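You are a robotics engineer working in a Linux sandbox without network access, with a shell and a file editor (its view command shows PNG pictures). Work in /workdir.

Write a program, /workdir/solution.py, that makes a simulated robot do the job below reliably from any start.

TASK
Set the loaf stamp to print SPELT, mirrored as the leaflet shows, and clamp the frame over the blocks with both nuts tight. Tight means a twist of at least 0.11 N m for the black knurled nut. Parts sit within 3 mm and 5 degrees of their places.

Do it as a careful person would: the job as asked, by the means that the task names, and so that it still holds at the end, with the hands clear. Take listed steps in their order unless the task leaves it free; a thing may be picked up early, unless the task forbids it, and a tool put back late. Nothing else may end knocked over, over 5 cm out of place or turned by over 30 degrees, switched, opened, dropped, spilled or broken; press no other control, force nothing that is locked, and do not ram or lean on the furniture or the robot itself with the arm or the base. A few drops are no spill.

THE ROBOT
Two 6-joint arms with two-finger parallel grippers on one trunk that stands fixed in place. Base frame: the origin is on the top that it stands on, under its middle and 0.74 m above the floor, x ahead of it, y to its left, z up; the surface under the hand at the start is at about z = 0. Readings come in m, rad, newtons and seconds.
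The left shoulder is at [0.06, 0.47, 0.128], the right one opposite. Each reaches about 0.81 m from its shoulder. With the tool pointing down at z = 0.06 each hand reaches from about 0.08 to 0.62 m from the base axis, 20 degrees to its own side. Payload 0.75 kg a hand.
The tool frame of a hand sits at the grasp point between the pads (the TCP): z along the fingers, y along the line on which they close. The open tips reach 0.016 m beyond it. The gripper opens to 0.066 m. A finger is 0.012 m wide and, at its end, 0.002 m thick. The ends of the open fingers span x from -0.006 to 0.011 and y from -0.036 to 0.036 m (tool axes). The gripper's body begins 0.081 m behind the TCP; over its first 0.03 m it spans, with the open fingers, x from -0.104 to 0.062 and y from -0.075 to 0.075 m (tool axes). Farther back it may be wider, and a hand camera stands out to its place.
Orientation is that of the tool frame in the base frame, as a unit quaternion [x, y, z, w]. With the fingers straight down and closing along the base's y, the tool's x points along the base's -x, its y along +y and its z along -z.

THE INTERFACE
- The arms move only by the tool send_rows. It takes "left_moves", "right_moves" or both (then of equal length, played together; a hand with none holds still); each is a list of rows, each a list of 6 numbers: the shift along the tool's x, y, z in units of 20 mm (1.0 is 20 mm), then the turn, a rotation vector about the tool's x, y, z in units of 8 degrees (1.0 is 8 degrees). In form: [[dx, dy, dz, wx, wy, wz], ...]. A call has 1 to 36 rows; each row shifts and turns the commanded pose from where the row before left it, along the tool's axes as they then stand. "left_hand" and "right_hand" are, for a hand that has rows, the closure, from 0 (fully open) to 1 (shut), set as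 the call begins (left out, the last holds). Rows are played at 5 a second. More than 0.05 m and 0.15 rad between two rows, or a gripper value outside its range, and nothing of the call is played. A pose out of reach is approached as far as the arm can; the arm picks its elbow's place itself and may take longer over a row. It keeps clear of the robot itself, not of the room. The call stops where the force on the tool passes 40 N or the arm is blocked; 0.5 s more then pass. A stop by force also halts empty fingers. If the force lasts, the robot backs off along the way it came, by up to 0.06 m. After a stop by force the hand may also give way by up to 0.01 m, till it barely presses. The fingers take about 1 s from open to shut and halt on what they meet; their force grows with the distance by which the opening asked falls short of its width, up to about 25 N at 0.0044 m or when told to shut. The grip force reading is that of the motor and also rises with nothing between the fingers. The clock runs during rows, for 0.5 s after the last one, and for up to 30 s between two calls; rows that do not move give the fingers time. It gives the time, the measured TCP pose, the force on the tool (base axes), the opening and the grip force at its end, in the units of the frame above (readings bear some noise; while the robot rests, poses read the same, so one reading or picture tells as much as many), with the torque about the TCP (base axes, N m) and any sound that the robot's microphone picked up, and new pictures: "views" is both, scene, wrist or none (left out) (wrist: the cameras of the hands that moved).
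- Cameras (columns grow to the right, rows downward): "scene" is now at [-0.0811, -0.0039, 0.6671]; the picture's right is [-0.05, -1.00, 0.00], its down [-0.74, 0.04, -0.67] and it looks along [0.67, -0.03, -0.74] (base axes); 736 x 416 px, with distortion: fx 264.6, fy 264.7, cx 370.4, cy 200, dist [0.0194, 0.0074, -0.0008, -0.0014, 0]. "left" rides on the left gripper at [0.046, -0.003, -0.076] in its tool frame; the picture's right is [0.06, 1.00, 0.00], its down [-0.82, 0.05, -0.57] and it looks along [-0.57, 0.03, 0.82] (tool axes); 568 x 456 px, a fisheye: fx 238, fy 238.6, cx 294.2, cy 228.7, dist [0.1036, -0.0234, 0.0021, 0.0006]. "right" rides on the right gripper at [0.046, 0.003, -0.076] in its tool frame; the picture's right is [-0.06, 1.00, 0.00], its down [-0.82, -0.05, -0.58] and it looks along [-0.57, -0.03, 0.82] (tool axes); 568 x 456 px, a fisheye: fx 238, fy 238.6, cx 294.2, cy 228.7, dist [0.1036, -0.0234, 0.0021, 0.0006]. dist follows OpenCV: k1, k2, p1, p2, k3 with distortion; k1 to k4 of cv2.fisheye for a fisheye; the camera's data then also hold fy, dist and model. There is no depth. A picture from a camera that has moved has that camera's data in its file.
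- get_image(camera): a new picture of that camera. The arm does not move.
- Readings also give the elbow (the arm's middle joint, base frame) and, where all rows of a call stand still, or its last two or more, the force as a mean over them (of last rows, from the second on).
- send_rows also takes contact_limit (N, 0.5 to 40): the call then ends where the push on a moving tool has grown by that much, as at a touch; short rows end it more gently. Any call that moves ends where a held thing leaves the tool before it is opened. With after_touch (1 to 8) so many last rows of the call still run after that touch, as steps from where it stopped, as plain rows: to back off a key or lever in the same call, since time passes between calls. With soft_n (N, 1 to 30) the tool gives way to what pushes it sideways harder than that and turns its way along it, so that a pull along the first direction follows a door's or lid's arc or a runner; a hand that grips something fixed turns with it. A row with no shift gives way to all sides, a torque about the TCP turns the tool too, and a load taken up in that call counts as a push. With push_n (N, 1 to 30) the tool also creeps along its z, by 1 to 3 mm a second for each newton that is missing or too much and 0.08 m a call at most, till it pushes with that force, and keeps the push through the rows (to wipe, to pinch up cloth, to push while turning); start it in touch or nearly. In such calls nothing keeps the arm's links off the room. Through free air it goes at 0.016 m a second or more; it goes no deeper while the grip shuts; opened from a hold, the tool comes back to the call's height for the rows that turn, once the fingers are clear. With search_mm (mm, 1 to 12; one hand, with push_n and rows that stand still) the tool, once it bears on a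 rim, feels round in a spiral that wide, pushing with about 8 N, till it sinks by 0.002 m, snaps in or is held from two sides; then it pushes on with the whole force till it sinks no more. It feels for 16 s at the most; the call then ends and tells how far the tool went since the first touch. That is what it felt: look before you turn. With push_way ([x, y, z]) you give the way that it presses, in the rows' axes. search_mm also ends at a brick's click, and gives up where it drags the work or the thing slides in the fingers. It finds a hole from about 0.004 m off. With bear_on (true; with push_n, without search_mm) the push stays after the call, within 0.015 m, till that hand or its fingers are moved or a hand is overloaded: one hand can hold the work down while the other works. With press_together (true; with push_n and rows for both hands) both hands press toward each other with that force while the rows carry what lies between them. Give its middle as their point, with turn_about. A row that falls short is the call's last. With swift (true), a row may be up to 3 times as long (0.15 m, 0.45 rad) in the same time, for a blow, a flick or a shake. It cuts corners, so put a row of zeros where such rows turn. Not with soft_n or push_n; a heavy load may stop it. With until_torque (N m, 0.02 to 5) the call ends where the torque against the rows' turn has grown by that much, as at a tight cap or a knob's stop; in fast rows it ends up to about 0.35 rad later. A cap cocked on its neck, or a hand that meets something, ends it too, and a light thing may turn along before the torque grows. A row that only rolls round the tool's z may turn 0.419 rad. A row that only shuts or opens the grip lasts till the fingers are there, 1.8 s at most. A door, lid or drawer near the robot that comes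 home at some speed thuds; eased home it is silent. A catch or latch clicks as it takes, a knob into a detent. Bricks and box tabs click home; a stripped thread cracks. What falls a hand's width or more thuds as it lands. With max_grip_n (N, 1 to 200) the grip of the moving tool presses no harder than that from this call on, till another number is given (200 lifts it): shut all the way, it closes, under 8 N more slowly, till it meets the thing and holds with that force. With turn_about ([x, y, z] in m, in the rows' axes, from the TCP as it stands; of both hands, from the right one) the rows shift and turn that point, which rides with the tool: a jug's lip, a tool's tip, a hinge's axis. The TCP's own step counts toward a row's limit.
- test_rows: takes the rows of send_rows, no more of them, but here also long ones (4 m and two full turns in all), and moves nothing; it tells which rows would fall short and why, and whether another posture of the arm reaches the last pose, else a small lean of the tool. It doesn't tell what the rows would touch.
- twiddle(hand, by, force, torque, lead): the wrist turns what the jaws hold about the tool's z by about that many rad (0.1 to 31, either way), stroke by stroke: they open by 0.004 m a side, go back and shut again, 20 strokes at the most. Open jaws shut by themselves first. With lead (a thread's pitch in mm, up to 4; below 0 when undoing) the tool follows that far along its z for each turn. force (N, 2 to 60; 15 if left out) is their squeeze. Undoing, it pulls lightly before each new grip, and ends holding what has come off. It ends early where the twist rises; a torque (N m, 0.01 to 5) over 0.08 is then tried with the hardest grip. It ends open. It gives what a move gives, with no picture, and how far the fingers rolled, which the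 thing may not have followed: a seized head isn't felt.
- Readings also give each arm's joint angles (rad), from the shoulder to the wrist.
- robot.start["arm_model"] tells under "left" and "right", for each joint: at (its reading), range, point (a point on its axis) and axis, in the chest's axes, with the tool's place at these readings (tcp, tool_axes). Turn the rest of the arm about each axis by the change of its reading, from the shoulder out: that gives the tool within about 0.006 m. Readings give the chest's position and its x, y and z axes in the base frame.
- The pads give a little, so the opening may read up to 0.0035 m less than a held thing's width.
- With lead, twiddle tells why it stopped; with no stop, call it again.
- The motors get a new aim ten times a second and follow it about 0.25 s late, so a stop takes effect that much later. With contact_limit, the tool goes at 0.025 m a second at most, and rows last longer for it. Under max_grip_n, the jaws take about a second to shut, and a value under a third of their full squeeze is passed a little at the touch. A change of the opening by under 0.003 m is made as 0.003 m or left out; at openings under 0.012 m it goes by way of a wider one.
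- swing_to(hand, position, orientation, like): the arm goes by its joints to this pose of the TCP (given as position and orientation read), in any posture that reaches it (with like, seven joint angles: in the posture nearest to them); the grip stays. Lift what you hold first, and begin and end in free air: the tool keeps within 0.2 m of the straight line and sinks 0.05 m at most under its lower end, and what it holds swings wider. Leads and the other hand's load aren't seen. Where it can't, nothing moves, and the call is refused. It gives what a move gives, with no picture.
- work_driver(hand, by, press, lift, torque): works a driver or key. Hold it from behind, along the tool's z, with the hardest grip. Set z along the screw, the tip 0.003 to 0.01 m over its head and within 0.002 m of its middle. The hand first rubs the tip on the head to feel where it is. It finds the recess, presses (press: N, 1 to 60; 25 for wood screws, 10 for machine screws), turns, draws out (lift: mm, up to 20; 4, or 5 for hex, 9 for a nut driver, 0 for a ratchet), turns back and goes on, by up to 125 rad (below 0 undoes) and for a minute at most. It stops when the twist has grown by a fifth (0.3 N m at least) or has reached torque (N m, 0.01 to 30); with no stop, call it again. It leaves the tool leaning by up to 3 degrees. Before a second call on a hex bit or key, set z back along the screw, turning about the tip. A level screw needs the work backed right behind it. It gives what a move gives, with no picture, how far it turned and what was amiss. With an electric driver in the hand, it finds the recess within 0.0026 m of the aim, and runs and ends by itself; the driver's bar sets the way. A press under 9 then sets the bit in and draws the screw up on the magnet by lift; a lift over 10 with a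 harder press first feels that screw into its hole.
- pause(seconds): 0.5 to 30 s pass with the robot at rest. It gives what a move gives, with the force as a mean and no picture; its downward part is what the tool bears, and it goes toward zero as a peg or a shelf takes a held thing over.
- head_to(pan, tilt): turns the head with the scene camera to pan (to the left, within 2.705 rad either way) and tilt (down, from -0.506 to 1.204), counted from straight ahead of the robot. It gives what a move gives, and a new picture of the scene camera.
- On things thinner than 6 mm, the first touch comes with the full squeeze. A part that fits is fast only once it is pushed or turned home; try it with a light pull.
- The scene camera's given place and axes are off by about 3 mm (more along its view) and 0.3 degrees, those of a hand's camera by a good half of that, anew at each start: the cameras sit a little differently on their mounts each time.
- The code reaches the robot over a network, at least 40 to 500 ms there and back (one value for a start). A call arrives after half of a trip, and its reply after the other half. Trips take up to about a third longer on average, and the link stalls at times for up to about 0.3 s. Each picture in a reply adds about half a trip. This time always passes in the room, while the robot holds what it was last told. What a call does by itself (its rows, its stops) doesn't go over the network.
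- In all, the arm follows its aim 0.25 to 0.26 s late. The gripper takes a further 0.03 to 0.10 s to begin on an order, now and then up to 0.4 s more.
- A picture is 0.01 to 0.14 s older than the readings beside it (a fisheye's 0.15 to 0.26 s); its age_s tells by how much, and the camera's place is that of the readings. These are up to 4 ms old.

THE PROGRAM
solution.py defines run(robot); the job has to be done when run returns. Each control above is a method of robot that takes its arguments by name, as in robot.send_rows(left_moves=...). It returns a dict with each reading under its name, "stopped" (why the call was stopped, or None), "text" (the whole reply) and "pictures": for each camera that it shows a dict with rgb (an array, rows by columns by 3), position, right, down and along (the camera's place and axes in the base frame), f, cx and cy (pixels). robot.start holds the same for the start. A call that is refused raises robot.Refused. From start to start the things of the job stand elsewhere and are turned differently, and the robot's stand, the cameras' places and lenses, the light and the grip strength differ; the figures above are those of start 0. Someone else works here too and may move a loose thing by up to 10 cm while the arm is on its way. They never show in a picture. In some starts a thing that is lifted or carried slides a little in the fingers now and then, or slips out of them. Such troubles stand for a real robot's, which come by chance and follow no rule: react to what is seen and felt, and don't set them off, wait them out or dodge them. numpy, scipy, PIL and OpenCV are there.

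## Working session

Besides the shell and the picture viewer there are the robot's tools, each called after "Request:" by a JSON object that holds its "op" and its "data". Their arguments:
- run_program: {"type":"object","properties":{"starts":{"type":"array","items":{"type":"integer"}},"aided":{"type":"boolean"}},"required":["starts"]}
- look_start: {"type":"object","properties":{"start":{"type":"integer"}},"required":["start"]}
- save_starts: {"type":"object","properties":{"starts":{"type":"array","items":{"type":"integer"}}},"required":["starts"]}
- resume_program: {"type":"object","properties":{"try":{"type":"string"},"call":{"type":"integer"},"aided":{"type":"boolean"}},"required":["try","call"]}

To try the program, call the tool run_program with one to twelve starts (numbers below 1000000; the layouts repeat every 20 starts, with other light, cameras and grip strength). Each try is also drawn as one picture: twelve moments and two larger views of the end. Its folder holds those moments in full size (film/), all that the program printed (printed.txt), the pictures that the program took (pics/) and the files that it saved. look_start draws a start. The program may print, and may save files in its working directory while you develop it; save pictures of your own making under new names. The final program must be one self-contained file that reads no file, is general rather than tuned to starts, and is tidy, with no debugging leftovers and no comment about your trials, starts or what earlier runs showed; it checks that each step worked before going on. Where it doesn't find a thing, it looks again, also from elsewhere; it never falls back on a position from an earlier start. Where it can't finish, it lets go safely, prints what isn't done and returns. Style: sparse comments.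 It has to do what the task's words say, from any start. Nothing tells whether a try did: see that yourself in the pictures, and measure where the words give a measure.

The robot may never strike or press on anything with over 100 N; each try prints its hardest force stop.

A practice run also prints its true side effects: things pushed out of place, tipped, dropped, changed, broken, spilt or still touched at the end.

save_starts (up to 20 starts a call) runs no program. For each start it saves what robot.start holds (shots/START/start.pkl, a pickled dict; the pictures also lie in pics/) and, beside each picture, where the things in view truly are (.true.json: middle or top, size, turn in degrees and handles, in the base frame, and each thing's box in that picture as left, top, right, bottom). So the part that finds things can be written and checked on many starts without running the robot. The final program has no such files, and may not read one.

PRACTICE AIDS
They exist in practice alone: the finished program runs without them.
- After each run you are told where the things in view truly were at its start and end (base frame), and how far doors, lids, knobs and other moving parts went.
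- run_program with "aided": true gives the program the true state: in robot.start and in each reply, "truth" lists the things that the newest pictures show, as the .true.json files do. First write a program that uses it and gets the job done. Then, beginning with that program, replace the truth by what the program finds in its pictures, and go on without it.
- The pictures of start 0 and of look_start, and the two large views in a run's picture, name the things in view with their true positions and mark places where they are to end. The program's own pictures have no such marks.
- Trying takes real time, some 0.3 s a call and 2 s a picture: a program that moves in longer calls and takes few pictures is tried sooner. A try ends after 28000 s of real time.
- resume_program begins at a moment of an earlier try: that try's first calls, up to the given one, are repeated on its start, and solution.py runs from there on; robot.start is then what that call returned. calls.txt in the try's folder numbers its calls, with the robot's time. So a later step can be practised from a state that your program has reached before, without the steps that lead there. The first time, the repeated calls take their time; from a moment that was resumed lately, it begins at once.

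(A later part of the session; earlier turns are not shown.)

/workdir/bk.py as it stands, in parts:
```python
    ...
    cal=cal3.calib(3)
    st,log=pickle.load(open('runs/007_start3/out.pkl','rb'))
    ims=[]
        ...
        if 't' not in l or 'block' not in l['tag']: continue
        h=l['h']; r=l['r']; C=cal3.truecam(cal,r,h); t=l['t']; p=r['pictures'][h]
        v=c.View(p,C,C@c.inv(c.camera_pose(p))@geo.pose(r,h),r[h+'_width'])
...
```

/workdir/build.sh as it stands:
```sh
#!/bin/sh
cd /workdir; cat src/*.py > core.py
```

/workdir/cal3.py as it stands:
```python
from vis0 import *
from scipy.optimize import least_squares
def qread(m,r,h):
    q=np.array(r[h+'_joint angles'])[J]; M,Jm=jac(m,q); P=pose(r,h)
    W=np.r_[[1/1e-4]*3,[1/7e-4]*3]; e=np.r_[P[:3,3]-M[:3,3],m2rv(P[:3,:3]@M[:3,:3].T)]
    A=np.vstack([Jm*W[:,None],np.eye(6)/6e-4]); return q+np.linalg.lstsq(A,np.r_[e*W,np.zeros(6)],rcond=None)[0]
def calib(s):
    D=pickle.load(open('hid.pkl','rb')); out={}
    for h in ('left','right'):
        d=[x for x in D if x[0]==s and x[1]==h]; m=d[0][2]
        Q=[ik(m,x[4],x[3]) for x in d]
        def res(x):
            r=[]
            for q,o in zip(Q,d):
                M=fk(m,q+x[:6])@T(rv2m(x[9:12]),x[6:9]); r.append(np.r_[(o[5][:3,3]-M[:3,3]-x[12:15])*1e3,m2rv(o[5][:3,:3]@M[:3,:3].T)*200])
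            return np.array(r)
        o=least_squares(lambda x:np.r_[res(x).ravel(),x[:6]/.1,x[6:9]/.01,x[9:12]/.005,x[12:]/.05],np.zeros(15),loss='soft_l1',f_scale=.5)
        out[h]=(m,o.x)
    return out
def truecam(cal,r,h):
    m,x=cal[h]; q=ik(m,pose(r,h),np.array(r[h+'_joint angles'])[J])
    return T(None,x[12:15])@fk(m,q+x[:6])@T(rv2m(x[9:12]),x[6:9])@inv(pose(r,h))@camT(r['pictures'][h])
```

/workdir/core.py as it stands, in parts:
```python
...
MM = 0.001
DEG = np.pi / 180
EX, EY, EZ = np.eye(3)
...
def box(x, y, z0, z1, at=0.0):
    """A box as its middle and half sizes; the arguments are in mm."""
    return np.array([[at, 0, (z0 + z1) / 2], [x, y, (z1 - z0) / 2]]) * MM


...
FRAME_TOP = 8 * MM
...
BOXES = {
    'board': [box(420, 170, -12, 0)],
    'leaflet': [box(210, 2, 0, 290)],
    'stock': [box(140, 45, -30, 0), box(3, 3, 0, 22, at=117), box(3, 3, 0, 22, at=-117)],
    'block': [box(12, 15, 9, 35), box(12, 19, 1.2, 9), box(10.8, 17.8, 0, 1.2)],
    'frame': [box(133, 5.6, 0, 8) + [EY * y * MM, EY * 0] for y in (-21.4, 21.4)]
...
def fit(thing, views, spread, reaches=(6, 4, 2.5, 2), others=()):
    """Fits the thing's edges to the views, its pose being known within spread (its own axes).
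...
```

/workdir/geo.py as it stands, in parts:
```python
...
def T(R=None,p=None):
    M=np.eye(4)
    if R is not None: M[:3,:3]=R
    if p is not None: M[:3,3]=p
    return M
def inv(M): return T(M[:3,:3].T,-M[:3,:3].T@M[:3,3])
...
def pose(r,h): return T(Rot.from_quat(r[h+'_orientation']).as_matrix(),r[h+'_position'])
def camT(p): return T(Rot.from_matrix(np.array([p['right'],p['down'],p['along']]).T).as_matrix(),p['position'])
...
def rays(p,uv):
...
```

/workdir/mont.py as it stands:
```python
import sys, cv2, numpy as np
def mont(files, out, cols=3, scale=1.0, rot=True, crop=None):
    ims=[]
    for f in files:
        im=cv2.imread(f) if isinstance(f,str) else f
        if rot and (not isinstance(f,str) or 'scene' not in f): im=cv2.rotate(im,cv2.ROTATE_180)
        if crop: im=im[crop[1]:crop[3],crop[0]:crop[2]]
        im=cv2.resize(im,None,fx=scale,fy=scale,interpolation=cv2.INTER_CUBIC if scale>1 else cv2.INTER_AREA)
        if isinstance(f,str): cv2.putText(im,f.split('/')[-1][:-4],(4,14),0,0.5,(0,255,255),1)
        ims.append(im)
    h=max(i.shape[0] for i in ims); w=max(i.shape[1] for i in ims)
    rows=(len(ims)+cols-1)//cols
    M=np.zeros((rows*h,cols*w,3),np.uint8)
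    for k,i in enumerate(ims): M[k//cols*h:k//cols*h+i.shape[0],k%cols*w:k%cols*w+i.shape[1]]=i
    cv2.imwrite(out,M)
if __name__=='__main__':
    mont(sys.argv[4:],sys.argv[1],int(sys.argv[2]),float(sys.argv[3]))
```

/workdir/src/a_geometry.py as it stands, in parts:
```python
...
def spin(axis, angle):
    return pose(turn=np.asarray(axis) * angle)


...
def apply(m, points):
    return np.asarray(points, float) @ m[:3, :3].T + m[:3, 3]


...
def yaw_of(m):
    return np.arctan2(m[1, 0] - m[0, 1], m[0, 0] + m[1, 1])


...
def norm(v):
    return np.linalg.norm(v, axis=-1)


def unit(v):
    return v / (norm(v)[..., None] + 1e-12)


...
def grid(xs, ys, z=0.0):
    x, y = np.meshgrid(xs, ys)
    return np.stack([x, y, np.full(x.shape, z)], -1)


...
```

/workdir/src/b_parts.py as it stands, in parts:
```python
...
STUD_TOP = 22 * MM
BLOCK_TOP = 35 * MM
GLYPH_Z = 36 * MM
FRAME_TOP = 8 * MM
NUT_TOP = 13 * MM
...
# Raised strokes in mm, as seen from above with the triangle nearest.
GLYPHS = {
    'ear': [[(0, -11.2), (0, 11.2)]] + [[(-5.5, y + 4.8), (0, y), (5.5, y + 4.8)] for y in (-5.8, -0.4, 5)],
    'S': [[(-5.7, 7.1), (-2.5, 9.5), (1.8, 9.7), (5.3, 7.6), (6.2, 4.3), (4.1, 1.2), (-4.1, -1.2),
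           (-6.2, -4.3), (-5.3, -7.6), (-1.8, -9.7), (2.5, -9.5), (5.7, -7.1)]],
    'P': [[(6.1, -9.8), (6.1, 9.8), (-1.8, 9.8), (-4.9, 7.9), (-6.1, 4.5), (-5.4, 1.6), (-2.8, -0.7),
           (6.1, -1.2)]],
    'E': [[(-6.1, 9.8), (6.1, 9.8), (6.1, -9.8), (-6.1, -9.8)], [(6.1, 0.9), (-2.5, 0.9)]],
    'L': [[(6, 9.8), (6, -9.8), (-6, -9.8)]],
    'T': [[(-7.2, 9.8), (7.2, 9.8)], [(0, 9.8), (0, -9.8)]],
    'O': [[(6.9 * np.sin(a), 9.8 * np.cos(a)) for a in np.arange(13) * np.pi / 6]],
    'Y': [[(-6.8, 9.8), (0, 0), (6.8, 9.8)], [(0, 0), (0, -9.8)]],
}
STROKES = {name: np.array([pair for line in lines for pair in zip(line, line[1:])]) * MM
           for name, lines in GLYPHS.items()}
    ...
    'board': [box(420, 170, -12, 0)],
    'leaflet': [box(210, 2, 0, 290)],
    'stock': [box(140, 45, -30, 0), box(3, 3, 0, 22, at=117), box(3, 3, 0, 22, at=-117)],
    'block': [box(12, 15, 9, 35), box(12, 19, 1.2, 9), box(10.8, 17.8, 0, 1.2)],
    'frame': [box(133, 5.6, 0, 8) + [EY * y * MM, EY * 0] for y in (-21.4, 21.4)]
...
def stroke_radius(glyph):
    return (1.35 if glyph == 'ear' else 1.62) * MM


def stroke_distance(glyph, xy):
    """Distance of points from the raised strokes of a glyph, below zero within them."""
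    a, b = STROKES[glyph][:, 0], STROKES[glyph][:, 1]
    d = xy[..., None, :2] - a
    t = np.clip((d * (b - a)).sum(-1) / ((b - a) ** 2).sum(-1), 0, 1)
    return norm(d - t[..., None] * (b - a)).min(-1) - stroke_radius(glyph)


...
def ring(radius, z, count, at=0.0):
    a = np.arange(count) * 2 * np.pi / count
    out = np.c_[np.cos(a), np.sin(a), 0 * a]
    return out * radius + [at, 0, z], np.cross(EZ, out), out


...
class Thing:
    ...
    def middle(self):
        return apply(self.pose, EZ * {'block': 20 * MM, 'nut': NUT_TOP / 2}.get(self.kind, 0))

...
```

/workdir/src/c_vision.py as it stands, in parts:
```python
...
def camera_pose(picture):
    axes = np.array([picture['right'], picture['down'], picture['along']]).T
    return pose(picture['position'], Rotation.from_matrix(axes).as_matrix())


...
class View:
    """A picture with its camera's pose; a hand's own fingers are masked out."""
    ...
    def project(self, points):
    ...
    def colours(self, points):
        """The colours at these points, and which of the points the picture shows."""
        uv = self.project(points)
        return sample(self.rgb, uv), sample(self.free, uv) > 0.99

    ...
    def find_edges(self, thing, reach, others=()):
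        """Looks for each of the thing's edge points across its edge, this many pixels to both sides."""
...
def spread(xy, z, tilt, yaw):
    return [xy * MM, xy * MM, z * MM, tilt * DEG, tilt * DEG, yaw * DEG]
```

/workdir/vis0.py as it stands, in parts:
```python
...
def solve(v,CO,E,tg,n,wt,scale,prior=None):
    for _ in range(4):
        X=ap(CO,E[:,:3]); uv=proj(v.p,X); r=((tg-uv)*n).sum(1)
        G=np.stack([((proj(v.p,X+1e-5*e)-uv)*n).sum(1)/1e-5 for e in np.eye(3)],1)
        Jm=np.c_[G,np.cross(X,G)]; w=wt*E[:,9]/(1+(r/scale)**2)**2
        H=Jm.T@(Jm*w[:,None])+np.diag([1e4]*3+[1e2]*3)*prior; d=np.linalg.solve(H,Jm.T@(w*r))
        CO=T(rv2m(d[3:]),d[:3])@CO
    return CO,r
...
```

View /workdir/pics/a.png

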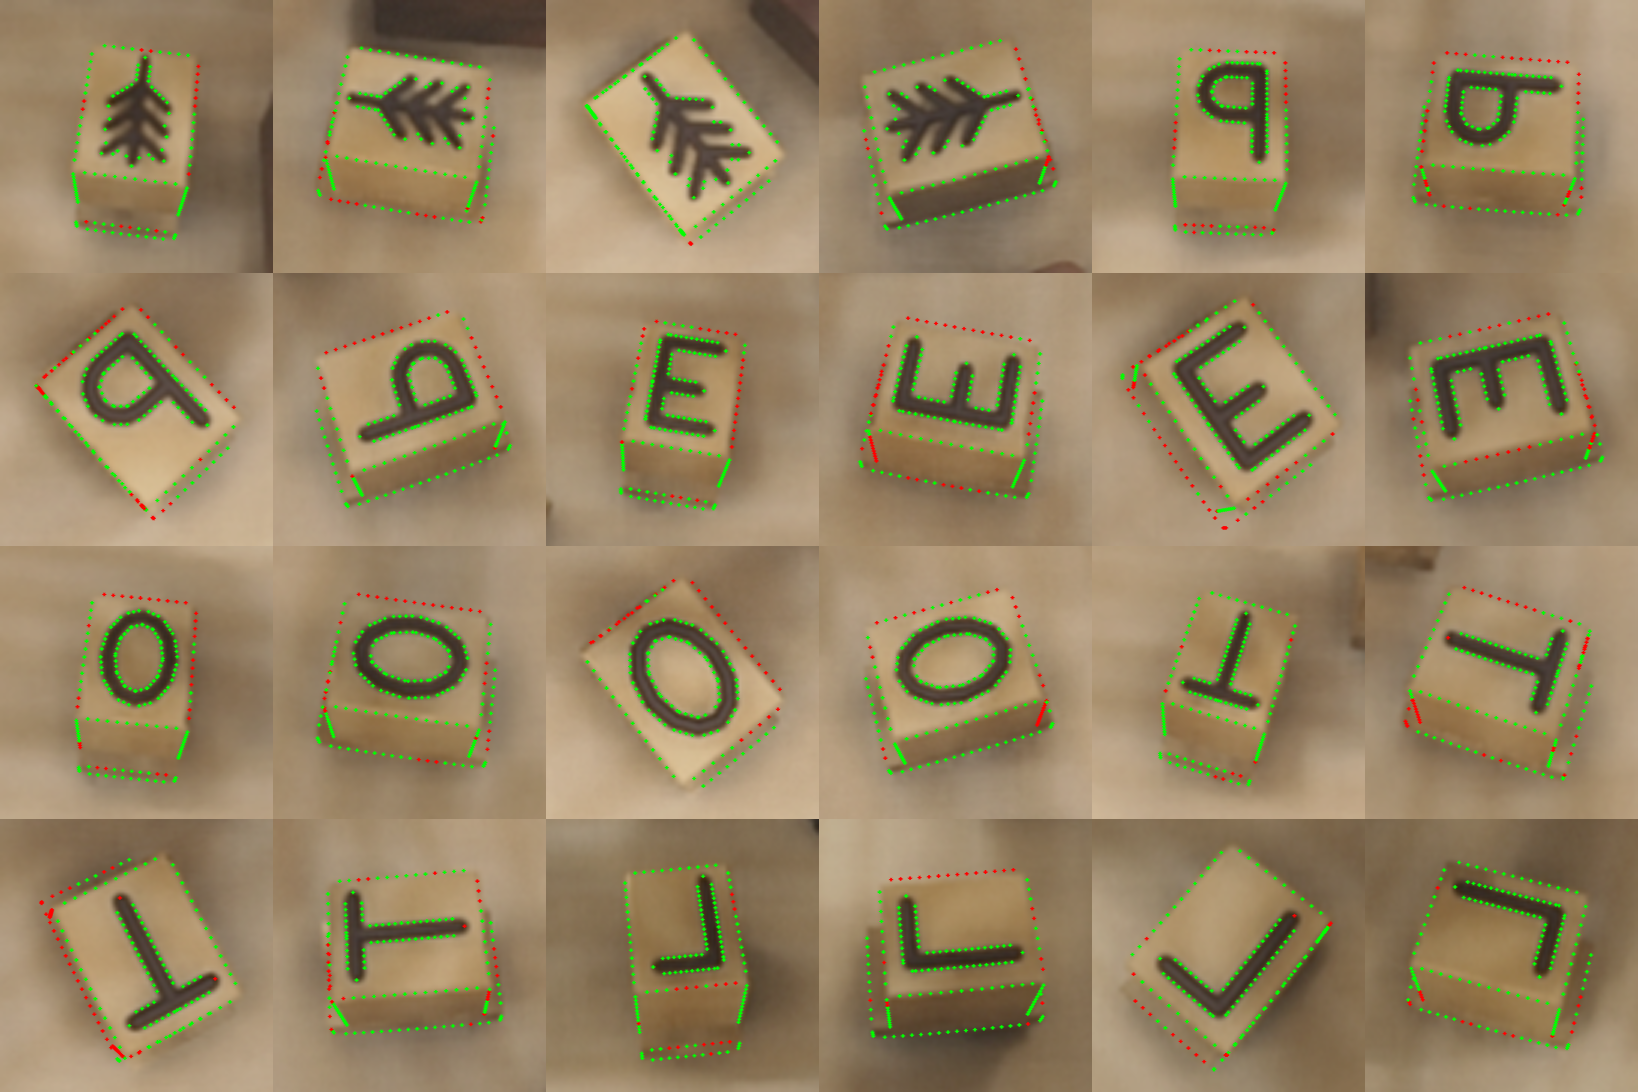

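```bash
cd /workdir; cat > bk2.py <<'E'
from bk import *
cal=cal3.calib(3)
st,log=pickle.load(open('runs/007_start3/out.pkl','rb'))
groups={}
for l in log:
    if 't' not in l or 'block' not in l['tag']: continue
    h=l['h']; r=l['r']; C=cal3.truecam(cal,r,h); t=l['t']; p=r['pictures'][h]
    v=c.View(p,C,C@c.inv(c.camera_pose(p))@geo.pose(r,h),r[h+'_width'])
    g='ear' if 'ear' in t['name'] else t['name'][7].upper()
    groups.setdefault((g,tuple(t['centre']),t['yaw']),[]).append(v)
names=['hx','hyb','hyf','top','ft','ch','gz']; GL=list(c.GLYPHS); NG=len(names)+5*len(GL)
rows=[];rhs=[];W=[];nb=len(groups); N=NG+6*nb+3*4*nb; vi=0
for bi,((g,cen,yaw),vs) in enumerate(groups.items()):
    b=c.Thing('block',c.pose([*cen[:2],.012],c.EZ*yaw*c.DEG),g)
    b,q,n=c.fit(b,vs,c.spread(5,5,.01,10)); print(g,(b.pose[:3,3]-[*cen[:2],.012])*1e3,q)
    for v in vs:
        b1,q,n=c.fit(b,[v],c.spread(2,.1,.01,.1),(3,2))
        f=v.find_edges(b1,2); P=f[:,:3]
        uv=v.project(c.apply(b.pose,P[None]+np.vstack([[0,0,0],np.eye(3)])[:,None]*1e-5)); G=((uv[1:]-uv[0])*f[:,5:7]).sum(2).T/1e-5*1e-3
        e=((f[:,3:5]-uv[0])*f[:,5:7]).sum(1); A=np.zeros((len(f),N)); M=P*1e3; gl=f[:,7]==1; bx=~gl
        near=lambda a,x:abs(abs(a)-x)<1e-3
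        B=c.BOXES['block']; k=1e3
        A[:,0]=bx*near(M[:,0],B[0][1][0]*k)*np.sign(M[:,0])*G[:,0]; A[:,1]=bx*near(M[:,1],B[0][1][1]*k)*np.sign(M[:,1])*G[:,1]; A[:,2]=bx*near(M[:,1],B[1][1][1]*k)*np.sign(M[:,1])*G[:,1]
        A[:,3]=bx*near(M[:,2],B[0][:,2].sum()*k)*G[:,2]; A[:,4]=bx*near(M[:,2],B[1][:,2].sum()*k)*G[:,2]; A[:,5]=bx*near(M[:,2],B[2][:,2].sum()*k)*G[:,2]; A[:,6]=gl*G[:,2]
        o=len(names)+5*GL.index(g); A[:,o]=gl*G[:,0]*M[:,0]/100; A[:,o+1]=gl*G[:,1]*M[:,1]/100; A[:,o+2]=gl*np.linalg.norm(G,axis=1); A[:,o+3]=gl*G[:,0];A[:,o+4]=gl*G[:,1]
        o=NG+6*bi; A[:,o:o+3]=G; A[:,o+5]=np.cross(P,G)[:,2]*1e3*c.DEG
        o=NG+6*nb+3*vi; A[:,o:o+3]=G; vi+=1
        rows.append(A);rhs.append(e);W.append(f[:,7]*f[:,8])
A=np.vstack(rows);e=np.concatenate(rhs);W=np.concatenate(W)
sig=np.r_[[1,1,1,1,1,.5,1],np.tile([5,5,.5,.5,.5],len(GL)),np.tile([5,5,.7,1,1,2],nb),np.full(12*nb,.25)]
x=np.zeros(N)
for it in range(8):
    w=W/(1+((e-A@x)/(.5 if it>1 else 2))**2)**2; H=A.T@(A*w[:,None])+np.diag((.5/sig)**2); x=np.linalg.solve(H,A.T@(w*e))
sd=np.sqrt(np.diag(np.linalg.inv(H)))*.5
print({n:(round(a,2),round(s,2)) for n,a,s in zip(names,x,sd)})
for i,g in enumerate(GL): print(g,x[len(names)+5*i:][:5])
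print(x[NG:NG+6*nb].reshape(-1,6)[:,2], np.median(abs(e-A@x)))
E
python3 bk2.py
cat > v1.py <<'E'
from geo import *
st,log=pickle.load(open('runs/007_start3/out.pkl','rb'))
p=log[2]['r']['pictures']['scene']; C=camT(p)
for u,z in (((712,86),.265),((1034,83),.265),((716,310),.0),((995,308),.0)):
    d=C[:3,:3]@rays(p,(np.array(u)+.5)/2-.5); print(C[:3,3]+d*(z-C[2,3])/d[2])
E
python3 v1.py
```

```text
ear [-0.01 -0.03 -0.85] 0.7874040701581007
P [-0.05 -0.14 -1.53] 0.7745679303308027
E [-0.17 -0.   -0.49] 0.7927352986431951
O [-0.27 -0.32 -1.12] 0.8434363046488033
T [-0.32 -0.   -0.49] 0.7814457474305934
L [-0.28 -0.63 -0.8 ] 0.7191893810511089
Y [ 0.03 -0.25  0.26] 0.6906476845096838
ear [ 0.26 -0.85 -0.51] 0.6848168419040355
S [0.69 0.32 0.78] 0.8267934034718881
{'hx': (np.float64(-0.19), np.float64(0.02)), 'hyb': (np.float64(-0.18), np.float64(0.02)), 'hyf': (np.float64(-0.01), np.float64(0.04)), 'top': (np.float64(-1.18), np.float64(0.23)), 'ft': (np.float64(1.87), np.float64(0.4)), 'ch': (np.float64(0.44), np.float64(0.27)), 'gz': (np.float64(-0.12), np.float64(0.22))}
ear [ 5.64  2.2  -0.25 -0.02 -0.15]
S [ 2.25  0.76 -0.06  0.16 -0.29]
P [ 2.48  1.85 -0.02 -0.15  0.1 ]
E [ 0.89  2.31  0.   -0.22 -0.06]
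L [-1.3   0.5   0.02 -0.31 -0.1 ]
T [ 0.8   1.02 -0.01 -0.14 -0.01]
O [ 1.53  1.53 -0.04  0.13  0.04]
Y [ 1.06 -0.05 -0.02  0.07 -0.01]
[ 0.39  0.01 -0.16 -0.08  0.22  0.19  0.    0.5   0.05] 0.1923341109917421
[0.69808035 0.03693929 0.265     ]
[ 0.701249   -0.38345122  0.265     ]
[0.55360006 0.03802261 0.        ]
[ 0.55660088 -0.39121257  0.        ]
```

```bash
cd /workdir; python3 - <<'E'
import re
s=open('src/b_parts.py').read()
a=s.index("GLYPHS = {"); b=s.index("STROKES =")
s=s[:a]+'''GLYPHS = {
    'ear': [[(0, -11.5), (0, 11.4)]] + [[(-5.8, y + 4.9), (0, y), (5.8, y + 4.9)] for y in (-6, -0.5, 5)],
    'S': [[(-5.8, 7.1), (-2.55, 9.55), (1.85, 9.75), (5.4, 7.65), (6.35, 4.3), (4.2, 1.2), (-4.2, -1.2),
           (-6.35, -4.3), (-5.4, -7.65), (-1.85, -9.75), (2.55, -9.55), (5.8, -7.1)]],
    'P': [[(6.1, -10), (6.1, 10), (-2, 10), (-5.1, 8.1), (-6.3, 4.6), (-5.6, 1.6), (-3, -0.7), (6.1, -1.2)]],
    'E': [[(-6.3, 10), (6, 10), (6, -10), (-6.3, -10)], [(6, 0.9), (-2.7, 0.9)]],
    'L': [[(5.7, 9.9), (5.7, -9.9), (-6.2, -9.9)]],
    'T': [[(-7.3, 9.9), (7.3, 9.9)], [(0, 9.9), (0, -9.9)]],
    'O': [[(7 * np.sin(a), 10 * np.cos(a)) for a in np.arange(13) * np.pi / 6]],
    'Y': [[(-6.9, 9.9), (0, 0), (6.9, 9.9)], [(0, 0), (0, -9.9)]],
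}
'''+s[b:]
s=s.replace("BLOCK_TOP = 35","BLOCK_TOP = 34").replace("GLYPH_Z = 36","GLYPH_Z = 35.7").replace("(1.35 if glyph == 'ear' else 1.62)","(1.15 if glyph == 'ear' else 1.6)")
s=s.replace("[box(12, 15, 9, 35), box(12, 19, 1.2, 9), box(10.8, 17.8, 0, 1.2)]","[box(11.85, 14.85, 10, 34), box(11.85, 18.9, 1.5, 10), box(10.5, 17.5, 0, 1.5)]").replace("box(210, 2, 0, 290)","box(212, 3, 0, 306)")
open('src/b_parts.py','w').write(s)
E
./build.sh; python3 bk2.py; python3 bk.py
```

```text
ear [-0.03  0.02 -0.25] 0.875581756827841
P [-0.13 -0.21 -1.17] 0.8169130976693778
E [-0.14  0.08 -0.37] 0.882895578543944
O [-0.3  -0.31 -0.96] 0.8860070483239332
T [-0.26 -0.02 -0.18] 0.8544268223811106
L [-0.21 -0.94 -0.46] 0.831301312866931
Y [-0.03 -0.28  0.57] 0.7255950679867313
ear [ 0.22 -0.81  0.01] 0.7578992954727128
S [0.67 0.34 1.12] 0.8793238590355791
{'hx': (np.float64(-0.03), np.float64(0.02)), 'hyb': (np.float64(-0.04), np.float64(0.02)), 'hyf': (np.float64(0.09), np.float64(0.04)), 'top': (np.float64(-0.46), np.float64(0.23)), 'ft': (np.float64(0.96), np.float64(0.37)), 'ch': (np.float64(0.09), np.float64(0.27)), 'gz': (np.float64(-0.04), np.float64(0.22))}
ear [ 0.21  0.04 -0.    0.02 -0.06]
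S [ 0.22  0.21 -0.03  0.17 -0.28]
P [ 0.6  -0.17  0.03 -0.05  0.12]
E [-0.04  0.32  0.05 -0.09 -0.09]
L [-0.79 -0.35  0.04 -0.02 -0.08]
T [-0.32  0.08  0.02 -0.14 -0.02]
O [-0.01 -0.51  0.    0.12  0.04]
Y [-0.21 -0.92  0.02  0.06 -0.02]
[ 0.08 -0.06 -0.11  0.01  0.14  0.14 -0.04  0.2   0.  ] 0.1897139900816312
ear [-0.34 -0.1  -0.55] [ 0.19  0.08 -0.19] 0.9 136
ear [0.26 0.47 0.28] [ 0.24  0.16 -0.18] 0.86 153
ear [-0.54  1.2  -2.26] [1.98 0.64 0.14] 0.96 153
ear [ 0.05 -0.2   0.07] [-0.18 -0.12  0.1 ] 0.88 154
P [ 0.13 -1.52 -0.43] [-0.7   0.52  0.11] 0.91 174
P [-0.08  0.   -0.66] [ 0.16 -0.04  0.31] 0.81 190
P [ 0.84 -1.47 -2.32] [-2.21 -0.65  0.33] 0.96 190
P [ 0.34 -0.09 -0.51] [-0.1  -0.28  0.1 ] 0.95 181
E [ 0.15  0.33 -0.12] [ 0.01 -0.43 -0.48] 0.92 174
E [ 0.12  0.4  -0.19] [ 0.3   0.06 -0.6 ] 0.82 191
E [ 2.27  0.94 -0.76] [ 1.32 -3.63 -0.39] 0.81 191
E [-0.15 -0.28  0.23] [-0.31  0.32 -0.4 ] 0.86 191
O [ 0.2  -0.25 -1.56] [-0.34  0.06  0.12] 0.89 182
O [ 0.38 -0.17 -0.99] [-0.14  0.18 -0.33] 0.86 195
O [ 0.01 -1.14 -1.56] [-1.29  0.44  0.66] 0.98 197
O [ 0.39 -0.49 -1.47] [-0.39 -0.28  0.29] 0.89 196
T [ 0.51 -0.65 -0.58] [-0.31 -0.83  0.21] 0.93 148
T [-0.66  0.63 -1.67] [ 0.66  0.19 -0.5 ] 0.84 157
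T [ 0.24  0.59 -1.47] [ 0.37 -0.84 -0.61] 0.9 165
T [-0.26 -0.2  -0.24] [-0.74  0.33 -0.39] 0.83 165
L [ 1.54 -0.19 -0.8 ] [ 0.32 -0.31  0.05] 0.91 148
L [ 0.92 -0.11 -0.34] [ 0.02 -0.16  0.39] 0.91 157
L [ 1.09  0.41 -1.47] [ 0.73 -0.31 -0.42] 0.87 132
L [ 1.27 -0.69  0.01] [ 0.17 -1.   -0.26] 0.87 168
Y [ 0.55  0.33 -0.17] [ 0.7   0.03 -0.21] 0.88 147
Y [-0.    0.28  0.21] [-0.16  0.14  0.02] 0.85 164
Y [-1.71  0.13 -1.23] [ 0.58  1.85 -0.44] 0.94 131
Y [ 0.4  -0.53  0.37] [-0.36  0.02 -0.08] 0.87 179
ear [-0.83  1.37  1.03] [ 0.21  1.76 -0.72] 0.89 153
ear [-0.71  0.48  0.25] [-0.06 -0.14 -0.33] 0.88 136
ear [ 1.23  0.39 -0.91] [-0.2  -2.65 -0.47] 0.89 108
ear [-0.13  0.6   0.19] [-0.09 -0.08 -0.12] 0.87 167
S [0.88 0.82 0.69] [ 0.57  0.22 -0.08] 0.85 202
S [0.91 0.98 1.14] [ 0.52 -0.48 -0.56] 0.9 166
S [-1.36  0.18  1.22] [-0.7   2.87 -0.58] 0.77 176
S [-0.07  0.94  1.03] [ 0.66  0.37 -0.07] 0.88 197
```

```bash
cd /workdir; sed -i 's/box(11.85, 14.85, 10, 34), box(11.85, 18.9, 1.5, 10)/box(11.85, 14.85, 11, 33.7), box(11.85, 19, 1.5, 11)/' src/b_parts.py
cat > src/d_spot.py <<'E'

def within(xy, x, y):
    return (np.abs(xy[..., 0]) < x) & (np.abs(xy[..., 1]) < y)


def outline_pattern(kind, xy):
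    """Where the thing is and where, right beside it, it is not."""
    if kind == 'board':
        body = within(xy, 0.42, 0.17)
        return body & ~within(xy, 0.4, 0.15), within(xy, 0.44, 0.19) & ~body
    if kind == 'stock':
        body = within(xy, 0.14, 0.045)
        return body & ~within(xy, 0.1, 0.025), within(xy, 0.155, 0.06) & ~within(xy, 0.14, 0.048)
    if kind == 'frame':
        body = within(xy, 0.133, 0.027) & ~within(xy, 0.0976, 0.0158)
        return body, within(xy, 0.143, 0.036) & ~body
    body = within(xy - [0, 0.02, 0], 0.215, 0.02)
    return body, within(xy - [0, 0.012, 0], 0.24, 0.028) & ~body


def spot_outline(view, kind, middle, extent, turns):
    """The likeliest level place of a large thing within extent of middle, and its contrast there."""
    size, res = {'board': (0.5, 4 * MM), 'leaflet': (0.26, 3 * MM)}.get(kind, (0.17, 2 * MM))
    n = round(size / res)
    xs, ys = (m + res * np.arange(-n - round(e / res), n + round(e / res) + 1) for m, e in zip(middle, extent))
    rgb, seen = view.colours(grid(xs, ys, middle[2]))
    red, green, blue = np.moveaxis(np.log(rgb + 10), -1, 0)
    feature = {'board': blue, 'stock': red - 1.3 * green, 'frame': blue - red, 'leaflet': 2 * blue - red}[kind]
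    feature = np.where(seen, feature, np.median(feature[seen])).astype(np.float32)
    cells, best = grid(*[res * np.arange(-n, n + 1)] * 2), (-np.inf, None)
    for turn in turns:
        body, beside = outline_pattern(kind, apply(spin(EZ, -turn), cells))
        scores = cv2.matchTemplate(feature, np.float32(body / body.sum() - beside / beside.sum()), cv2.TM_CCORR)
        _, score, _, (i, j) = cv2.minMaxLoc(scores)
        if score > best[0]:
            best = score, pose((xs[i + n], ys[j + n], middle[2]), EZ * turn)
    return Thing(kind, best[1]), best[0]


def triangle_contrast(view, stock):
    """Above zero where the white triangle lies on the side that the stock's pose says."""
    spots = grid(np.linspace(-2, 2, 3) * MM, np.array([-40, -38, -36, 36, 38, 40]) * MM)
    rgb, seen = view.colours(apply(stock.pose, spots))
    return np.log((rgb[:3, :, 2].mean() + 5) / (rgb[3:, :, 2].mean() + 5)) if seen.all() else 0.0


def disc(radius):
    return cv2.getStructuringElement(cv2.MORPH_ELLIPSE, (2 * radius + 1,) * 2)


def ground_picture(view, z, reach=0.2):
    """The picture laid flat on a level at 1 mm a cell: the cells' places, colours, and which are seen."""
    cells = grid(*[c + np.arange(-reach, reach, MM) for c in view.camera[:2, 3]], z)
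    rgb, seen = view.colours(cells)
    return cells, rgb, seen & (unit(view.camera[:3, 3] - cells)[..., 2] > 0.55)


def peaks(score, least, apart):
    at = np.argwhere((score > least) & (score >= cv2.dilate(score, disc(apart))))
    return sorted(at, key=lambda p: -score[tuple(p)])


def ink_of(glyph, xy):
    return np.clip(0.5 - stroke_distance(glyph, xy) / (1.5 * MM), 0, 1)


def centred(rows):
    return unit(rows - rows.mean(-1, keepdims=True))


GLYPH_MASK = disc(14) > 0
GLYPH_GUESSES = [(g, a * DEG) for g in GLYPHS for a in range(0, 360, 10)]
GLYPH_INKS = centred(np.float32([ink_of(g, apply(spin(EZ, -a), grid(*[np.arange(-14, 15) * MM] * 2)[GLYPH_MASK]))
                                 for g, a in GLYPH_GUESSES]))


def likeness(view, block):
    """How well the top of the block shows its glyph, up to 1."""
    cells = grid(np.arange(-9.5, 10) * MM, np.arange(-12.5, 13) * MM, GLYPH_Z)
    rgb, seen = view.colours(apply(block.pose, cells))
    if seen.mean() < 0.8:
        return 0.0
    return -centred(rgb[seen, 0]) @ centred(ink_of(block.glyph, cells[seen]))


def spot_blocks(view, foot):
    """Blocks that show their glyph and stand at about this height, each with its likeness."""
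    cells, rgb, seen = ground_picture(view, foot + GLYPH_Z)
    ink = 1 - (rgb[..., 0] + 3) / (cv2.morphologyEx(rgb[..., 0], cv2.MORPH_CLOSE, disc(5)) + 3)
    inside = cv2.erode(np.pad(seen[12:-12, 12:-12], 12).astype(np.uint8), disc(11))
    found = []
    for row, column in peaks(cv2.GaussianBlur(ink * (ink > 0.3) * seen, (0, 0), 6) * inside, 0.06, 10)[:30]:
        patches = np.lib.stride_tricks.sliding_window_view(ink[row - 22:row + 23, column - 22:column + 23], (29, 29))
        scores = centred(patches[:, :, GLYPH_MASK]) @ GLYPH_INKS.T
        best, tried = (0, None), []
        for k in np.argsort(-scores.max((0, 1)))[:12]:
            glyph, turn = GLYPH_GUESSES[k]
            if scores[..., k].max() < 0.55 or len(tried) == 2 or glyph in tried:
                continue
            tried.append(glyph)
            i, j = np.unravel_index(scores[..., k].argmax(), scores.shape[:2])
            block = Thing('block', pose(cells[row + i - 8, column + j - 8] - EZ * GLYPH_Z, EZ * turn), glyph)
            block = fit(block, [view], spread(3, 2, 0.01, 8), (3, 2))[0]
            best = max(best, (likeness(view, block), block), key=lambda b: b[0])
        if best[0] > 0.72:
            found.append(best)
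    return found


def spot_nuts(view, foot):
    """Nuts that lie at about this height, each with the share of its outline that shows."""
    cells, rgb, seen = ground_picture(view, foot + NUT_TOP / 2)
    red = np.log(rgb[..., 0] + 5)
    body, beside = np.pad(disc(10), 12), disc(22) - np.pad(disc(17), 5)
    inside = cv2.erode(np.pad(seen[8:-8, 8:-8], 8).astype(np.uint8), disc(14))
    contrast = cv2.filter2D(red, -1, np.float32(beside / beside.sum() - body / body.sum()))
    found = []
    for row, column in peaks(contrast * inside, 0.7, 15)[:6]:
        nut = Thing('nut', pose(cells[row, column] - EZ * NUT_TOP / 2))
        nut, share, _ = fit(nut, [view], spread(4, 2, 0.01, 0.01), (5, 3, 3))
        if share > 0.45 and is_black(view, nut):
            found.append((share, nut))
    return found


def is_black(view, nut):
    rgb, seen = view.colours(apply(nut.pose, ring(8 * MM, NUT_TOP, 24)[0]))
    if seen.mean() < 0.3:
        return False
    red, green, _ = np.percentile(rgb[seen], 70, 0)
    return red < 1.35 * green + 3 and red < 0.5 * np.percentile(view.rgb[view.free > 0, 0], 80)

E
./build.sh; cat > sc.py <<'E'
from bk import *
import json,time
for s in list(range(20))+['3','11','15','0']:
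    if isinstance(s,int):
        st=pickle.load(open(f'shots/{s}/start.pkl','rb')); p=st['pictures']['scene']; tr=json.load(open([f for f in __import__('glob').glob(f'shots/{s}/**/*scene*.true.json',recursive=True)][0]))
    else:
        st,log=pickle.load(open(f'runs/007_start{s}/out.pkl','rb')); p=log[2]['r']['pictures']['scene']; tr=log[2]['r']['truth']
    if isinstance(tr,dict): tr=[x for x in tr.values() if isinstance(x,list)][0]
    t0=time.time()
    v=c.View(p,c.camera_pose(p)); D=c.DEG
    b,sb=c.spot_outline(v,'board',(.38,0,.012),(.15,.3),np.arange(-110,-69,2)*D); b,qb,_=c.fit(b,[v],c.spread(10,.01,.01,2),(3,2,2))
    m=b.pose[:3,3]; y=c.yaw_of(b.pose)
    k,sk=c.spot_outline(v,'stock',m+[0,0,.028],(.15,.3),y+np.arange(-90,90,3)*D)
    f,sf=c.spot_outline(v,'frame',m+[0,0,.008],(.2,.36),y+np.arange(-90,90,3)*D)
    l,sl=c.spot_outline(v,'leaflet',m+[.18,0,-.012],(.08,.4),y+np.arange(-21,22,3)*D)
    o=[]
    for t,sc,nm in ((b,sb,'board'),(k,sk,'stock'),(f,sf,'frame'),(l,sl,'leaflet')):
        T=[x for x in tr if nm in x['name']][0]
        o.append('%s %.2f %5.1f %5.1f %4.1f'%(nm[0],sc,*((t.pose[:2,3]-T['centre'][:2])*1e3),(c.yaw_of(t.pose)/D-T['yaw']+90)%180-90))
    print(s,' | '.join(o),'tri %.2f'%c.triangle_contrast(v,k),'%.1fs'%(time.time()-t0))
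print([k for k in st]); print(st['arm_model']['left']['range'])
E
python3 sc.py
```

```text
0 b 0.50   1.7   3.3  0.2 | s 0.29  -7.3   3.3  0.2 | f 0.10  67.7 170.3 -70.8 | l 0.48 -174.3  24.3  9.2 tri -0.13 0.4s
1 b 0.47   7.2  -7.1 -0.2 | s 0.33  -1.8  -3.1 -0.2 | f 0.11  95.2 287.9 21.8 | l 0.52 -66.8  34.9 -0.2 tri -0.04 0.4s
2 b 0.43   8.0   0.5 -0.2 | s 0.29  -1.0   6.5 -3.2 | f 0.10 -51.0 -65.5 12.8 | l 0.52 -168.0 480.5 -9.2 tri -0.16 0.4s
3 b 0.50   0.1  -3.1  0.0 | s 0.30  -4.9  -3.1  0.0 | f 0.11  80.1  72.9 -84.0 | l 0.60 -82.9  -3.1 -3.0 tri 0.04 0.4s
4 b 0.57   2.6   2.2 -0.1 | s 0.31  -6.4   2.2 -3.1 | f 0.12 -66.4 -21.8 -0.1 | l 0.60 -76.4  24.2 -0.1 tri -0.24 0.4s
5 b 0.52   3.0   3.8  0.1 | s 0.33  -4.0   5.8 -2.9 | f 0.12  68.0 185.8 -59.9 | l 0.69 -177.0 470.8 -11.9 tri -0.06 0.4s
6 b 0.48   4.4  -3.0 -0.3 | s 0.36  -4.6  -3.0 -0.3 | f 0.11  81.4 149.0 53.7 | l 0.54 -144.6  51.0 20.7 tri 0.06 0.4s
7 b 0.52  -2.7   2.4  0.1 | s 0.32  -9.7   0.4  0.1 | f 0.12  68.3 392.4 15.1 | l 0.61 -88.7   0.4  0.1 tri -0.15 0.4s
8 b 0.53   1.2   6.4 -0.1 | s 0.31  -7.8   6.4 -3.1 | f 0.12  93.2 209.4 -51.1 | l 0.51 -79.8  66.4 -3.1 tri -0.25 0.4s
9 b 0.49  -3.7   3.6  0.1 | s 0.30 -12.7   1.6 -2.9 | f 0.13  77.3 391.6 18.1 | l 0.61 -83.7   0.6  0.1 tri -0.15 0.4s
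10 b 0.51   2.7   4.0  0.2 | s 0.30  -1.3   1.0  0.2 | f 0.14   1.7   2.0  0.2 | l 0.65 -83.3   7.0  0.2 tri 0.40 0.4s
11 b 0.54  -2.0   2.1 -0.2 | s 0.33 -11.0   0.1 -0.2 | f 0.11  -3.0   0.1 -0.2 | l 0.54 -169.0  83.1 17.8 tri -0.21 0.4s
12 b 0.51   0.3   5.9  0.3 | s 0.34  -8.7   3.9 -1.7 | f 0.12  53.3 229.9 -29.7 | l 0.59 -85.7   2.9 -2.7 tri -0.40 0.4s
13 b 0.56   0.7  -3.5 -0.3 | s 0.32 -10.3  -1.5 -3.3 | f 0.12  79.7  44.5 89.7 | l 0.65 -175.3 467.5 -12.3 tri -0.14 0.4s
14 b 0.55   4.9  -1.3  0.2 | s 0.32  -3.1  -1.3  0.2 | f 0.11  75.9 204.7 -35.8 | l 0.52 -75.1  -4.3  0.2 tri -0.32 0.4s
15 b 0.51   2.2   5.1 -0.3 | s 0.32  -6.8   3.1 -0.3 | f 0.10   1.2   3.1 -0.3 | l 0.63 -83.8  -0.9 -3.3 tri -0.33 0.4s
16 b 0.51   1.1   2.0 -0.1 | s 0.35  -5.9   2.0 -0.1 | f 0.12  84.1 188.0 86.9 | l 0.51 -147.9  41.0 20.9 tri -0.01 0.4s
17 b 0.50   0.2   3.7  0.1 | s 0.35  -6.8   1.7  0.1 | f 0.11  69.2 315.7 21.1 | l 0.50 -175.8 468.7 -11.9 tri 0.16 0.4s
18 b 0.55   3.6  -2.0  0.1 | s 0.32  -4.4  -1.0  1.1 | f 0.12  62.6 364.0 -71.9 | l 0.54 -172.4 469.0 -17.9 tri -0.31 0.4s
19 b 0.56   2.4   1.6 -0.2 | s 0.33  -8.6   1.6 -3.2 | f 0.11 -68.6 -14.4 -0.2 | l 0.60 -149.6  64.6 20.8 tri -0.37 0.4s
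3 b 0.48   0.5  -2.6  0.0 | s 0.32  -6.5  -2.6  0.0 | f 0.10   0.5  -2.6  0.0 | l 0.66 -82.5  -5.6 -3.0 tri -0.08 0.6s
11 b 0.51  -1.6   2.0 -0.2 | s 0.35 -10.6  -0.0 -0.2 | f 0.11  -2.6  -0.0 -0.2 | l 0.65 -87.6  -1.0 -3.2 tri -0.12 0.4s
15 b 0.48   0.9   5.6 -0.2 | s 0.33  -6.1   3.6 -0.2 | f 0.10  -0.1   3.6 -0.2 | l 0.57 -82.1   2.6 -0.2 tri -0.22 0.4s
0 b 0.46   1.9   3.0  0.1 | s 0.31  -7.1   5.0  0.1 | f 0.11   3.9   4.0 -1.9 | l 0.62 -78.1   3.0 -2.9 tri -0.33 0.4s
['stopped', 'text', 't', 'left_position', 'left_orientation', 'left_contact_force', 'left_ft_torque', 'left_width', 'left_finger_force', 'left_joint angles', 'left_elbow', 'right_position', 'right_orientation', 'right_contact_force', 'right_ft_torque', 'right_width', 'right_finger_force', 'right_joint angles', 'right_elbow', 'chest position', 'chest axes', 'head pan, tilt', 'truth', 'pictures', 'arm_model']
[[-3.05433, 3.05433], [-1.81514, 1.22173], [0.0, 0.0], [0.03491, 3.10669], [-3.05433, 3.05433], [-1.8326, 2.19911], [-3.05433, 3.05433]]
```

```bash
cd /workdir; python3 - <<'E'
s=open('src/d_spot.py').read()
a=s.index("def outline_pattern"); b=s.index("def triangle_contrast")
s=s[:a]+'''def outline_contrasts(kind, xy):
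    """Pairs of where the thing is and where, right beside that, it is not."""
    if kind == 'board':
        body = within(xy, 0.42, 0.17)
        return [(body & ~within(xy, 0.4, 0.15), within(xy, 0.44, 0.19) & ~body)]
    if kind == 'stock':
        body = within(xy, 0.14, 0.045)
        return [(body & ~within(xy, 0.1, 0.025), within(xy, 0.155, 0.06) & ~body)]
    if kind == 'frame':
        window, whole = within(xy, 0.0976, 0.0158), within(xy, 0.133, 0.027)
        return [(whole & ~window & half, beside & half) for half in (xy[..., 0] < 0, xy[..., 0] > 0)
                for beside in (window, within(xy, 0.143, 0.036) & ~whole)]
    body = within(xy - [0, 0.03, 0], 0.215, 0.02)
    return [(body, within(xy - [0, 0.022, 0], 0.24, 0.028) & ~body)]


def spot_outline(view, kind, middle, extent, turns):
    """The likeliest level place of a large thing within extent of middle, and its contrast there."""
    size, res = {'board': (0.5, 4 * MM), 'leaflet': (0.26, 3 * MM)}.get(kind, (0.17, 2 * MM))
    n = round(size / res)
    xs, ys = (m + res * np.arange(-n - round(e / res), n + round(e / res) + 1) for m, e in zip(middle, extent))
    rgb, seen = view.colours(grid(xs, ys, middle[2]))
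    red, green, blue = np.moveaxis(np.log(rgb + 10), -1, 0)
    feature = {'board': blue, 'stock': red - 1.3 * green, 'frame': blue - red, 'leaflet': 2 * blue - red}[kind]
    feature = np.where(seen, feature, np.median(feature[seen])).astype(np.float32)
    cells, best = grid(*[res * np.arange(-n, n + 1)] * 2), (-np.inf, None)
    for turn in turns:
        scores = np.min([cv2.matchTemplate(feature, np.float32(a / a.sum() - b / b.sum()), cv2.TM_CCORR)
                         for a, b in outline_contrasts(kind, apply(spin(EZ, -turn), cells))], 0)
        _, score, _, (i, j) = cv2.minMaxLoc(scores)
        if score > best[0]:
            best = score, pose((xs[i + n], ys[j + n], 0 if kind == 'frame' else middle[2]), EZ * turn)
    if kind == 'frame':
        best[1][2, 3] = middle[2] - FRAME_TOP
    return Thing(kind, best[1]), best[0]


'''+s[b:]
s=s.replace("pose((xs[i + n], ys[j + n], 0 if kind == 'frame' else middle[2]), EZ * turn)\n    if kind == 'frame':\n        best[1][2, 3] = middle[2] - FRAME_TOP\n","pose((xs[i + n], ys[j + n], middle[2]), EZ * turn)\n")
s=s.replace("rgb, seen = view.colours(grid(xs, ys, middle[2]))","rgb, seen = view.colours(grid(xs, ys, middle[2] + FRAME_TOP * (kind == 'frame')))")
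open('src/d_spot.py','w').write(s)
s=open('sc.py').read()
s=s.replace("m+[0,0,.008]","m").replace("    f,sf=","    k,qk,_=c.fit(k,[v],c.spread(10,.01,.01,3),(5,4,4,2))\n    f,sf=").replace("print([k for k in st])","#")
open('sc.py','w').write(s)
E
./build.sh; python3 sc.py
cat > sp.py <<'E'
from bk import *
import time
cal=cal3.calib(3)
st,log=pickle.load(open('runs/007_start3/out.pkl','rb'))
tr=log[2]['r']['truth']
for i in (3,4,7,14,24,30,37,38,43,53,58,60):
    l=log[i]; h=l['h']; r=l['r']; C=cal3.truecam(cal,r,h); p=r['pictures'][h]
    t0=time.time()
    v=c.View(p,C,C@c.inv(c.camera_pose(p))@geo.pose(r,h),r[h+'_width'])
    o=[]
    for s,b in c.spot_blocks(v,.012)+c.spot_nuts(v,.012):
        t=min(tr,key=lambda t:np.linalg.norm(t['centre'][:2]-b.pose[:2,3]))
        o.append('%s/%s %.2f %.0fmm %.0f'%(b.glyph,t['name'][6:9],s,1e3*np.linalg.norm(t['centre'][:2]-b.pose[:2,3]),(c.yaw_of(b.pose)/c.DEG-t['yaw']+180)%360-180 if b.glyph else 0))
    print(i,'%.1fs'%(time.time()-t0),' | '.join(o))
E
python3 sp.py
```

```text
0 b 0.50   1.7   3.3  0.2 | s 0.26 -18.8   4.6  0.3 | f 0.07   3.7   4.3  1.2 | l 0.46 -159.3  69.3 21.2 tri 0.82 0.9s
1 b 0.47   7.2  -7.1 -0.2 | s 0.30 -12.2  -3.2 -0.3 | f 0.08  11.2 173.9 -89.2 | l 0.53 -78.8  34.9 -0.2 tri 0.83 0.9s
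2 b 0.43   8.0   0.5 -0.2 | s 0.26  -9.0   7.4 -1.2 | f 0.07  17.0   6.5  0.8 | l 0.50 -159.0  66.5 20.8 tri 0.58 0.9s
3 b 0.50   0.1  -3.1  0.0 | s 0.26   3.6  -2.3  0.1 | f 0.09   0.1  -1.1  0.0 | l 0.59 -91.9  -3.1 -3.0 tri 0.95 0.9s
4 b 0.57   2.6   2.2 -0.1 | s 0.28 -19.1   2.0 -0.1 | f 0.10   3.6  -1.8 -0.1 | l 0.63 -88.4   0.2 -0.1 tri 0.70 0.9s
5 b 0.52   3.0   3.8  0.1 | s 0.29   7.5   7.9  0.3 | f 0.06  54.0 181.8 -50.9 | l 0.63 -177.0 482.8 -14.9 tri 1.34 0.9s
6 b 0.48   4.4  -3.0 -0.3 | s 0.32 -17.1  -2.3 -0.4 | f 0.08  81.4 321.0 26.7 | l 0.55 -153.6  51.0 20.7 tri 0.99 1.3s
7 b 0.52  -2.7   2.4  0.1 | s 0.28  -0.4   1.0  0.1 | f 0.08  74.3  88.4 -83.9 | l 0.55 -97.7   3.4  0.1 tri 1.24 1.1s
8 b 0.53   1.2   6.4 -0.1 | s 0.28 -20.0   7.1 -0.1 | f 0.07   3.2   9.4 -0.1 | l 0.51 -88.8  60.4 -0.1 tri 0.85 1.1s
9 b 0.49  -3.7   3.6  0.1 | s 0.28 -24.2   1.2  0.3 | f 0.10  -2.7   1.6  0.1 | l 0.56 -95.7   6.6 -2.9 tri 0.75 1.3s
10 b 0.51   2.7   4.0  0.2 | s 0.26   5.8   2.3  0.2 | f 0.12   1.7   4.0  0.2 | l 0.62 -92.3   7.0  0.2 tri 1.47 1.1s
11 b 0.54  -2.0   2.1 -0.2 | s 0.29   0.9   0.1 -0.1 | f 0.09  -3.0  -1.9 -0.2 | l 0.54 -178.0  77.1 17.8 tri 1.22 0.9s
12 b 0.51   0.3   5.9  0.3 | s 0.30  -9.9   4.6 -7.0 | f 0.08  85.3 155.9 -71.7 | l 0.60 -94.7   2.9 -2.7 tri -0.34 0.9s
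13 b 0.56   0.7  -3.5 -0.3 | s 0.30 -20.2  -1.7 -0.4 | f 0.08  81.7  42.5 -87.3 | l 0.63 -175.3 491.5 -15.3 tri 0.75 0.8s
14 b 0.55   4.9  -1.3  0.2 | s 0.28 -16.1  -1.1 -0.2 | f 0.08  73.9 206.7 -38.8 | l 0.49 -84.1   1.7 -2.8 tri 0.81 0.8s
15 b 0.51   2.2   5.1 -0.3 | s 0.28 -19.3   3.2 -0.6 | f 0.09   1.2   3.1 -0.3 | l 0.63 -92.8  -0.9 -3.3 tri 0.63 0.8s
16 b 0.51   1.1   2.0 -0.1 | s 0.31  -7.9   4.1 -8.1 | f 0.07  76.1 194.0 -48.1 | l 0.52 -156.9  35.0 20.9 tri -0.19 0.8s
17 b 0.50   0.2   3.7  0.1 | s 0.30   2.8   1.8  0.1 | f 0.07  -0.8   3.7  0.1 | l 0.49 -163.8  60.7 21.1 tri 1.42 0.8s
18 b 0.55   3.6  -2.0  0.1 | s 0.28   6.6   0.5  0.1 | f 0.07   2.6   0.0  0.1 | l 0.49 -172.4 490.0 -20.9 tri -1.05 0.8s
19 b 0.56   2.4   1.6 -0.2 | s 0.30 -19.1   2.5 -0.2 | f 0.07  87.4  43.6 -3.2 | l 0.60 -158.6  61.6 20.8 tri 0.76 0.8s
3 b 0.48   0.5  -2.6  0.0 | s 0.28   3.8  -2.2  0.3 | f 0.09   0.5  -0.6  0.0 | l 0.66 -91.5  -2.6 -3.0 tri 1.10 0.8s
11 b 0.51  -1.6   2.0 -0.2 | s 0.31 -23.3   0.3 -0.2 | f 0.09  -2.6   2.0 -0.2 | l 0.65 -96.6  -1.0 -3.2 tri 0.88 0.8s
15 b 0.48   0.9   5.6 -0.2 | s 0.29   3.7   3.7 -0.3 | f 0.09  -0.1   5.6 -0.2 | l 0.58 -91.1   2.6 -0.2 tri 1.14 0.8s
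0 b 0.46   1.9   3.0  0.1 | s 0.28 -18.3   5.0  0.1 | f 0.08   1.9   2.0  1.1 | l 0.62 -87.1   3.0 -2.9 tri 0.65 0.8s
3 0.2s 
4 0.2s ear/ear 0.91 0mm -0 | P/-p  0.97 0mm 0 | O/-o  0.97 0mm -180
7 0.1s ear/ear 0.92 0mm 0 | P/-p  0.95 0mm 0 | E/-e  0.92 0mm -0 | T/-t  0.89 1mm -0
14 0.1s ear/ear 0.93 0mm -0 | E/-e  0.93 0mm -1 | T/-t  0.96 1mm 0
24 0.1s P/-p  0.94 0mm -0 | E/-e  0.92 0mm -1 | O/-o  0.98 0mm 180 | T/-t  0.96 0mm 0
30 0.1s ear/ear 0.92 1mm -1
37 0.2s L/-l  0.91 1mm -0 | ear/ear 0.86 1mm 0 | None/knu 1.00 2mm 0
38 0.1s Y/-y  0.94 2mm -0 | L/-l  0.95 1mm 0
43 0.2s ear/ear 0.83 0mm -0 | Y/-y  0.94 1mm -0 | L/-l  0.96 0mm -0 | None/knu 1.00 1mm 0
53 0.1s Y/-y  0.91 2mm -0 | ear/ear 0.94 1mm -0 | S/-s  0.94 1mm -180 | None/knu 0.92 2mm 0 | None/knu 1.00 5mm 0
58 0.1s ear/ear 0.86 1mm -0 | L/-l  0.97 0mm 0 | None/knu 1.00 1mm 0
60 0.1s None/knu 0.87 1mm 0
```

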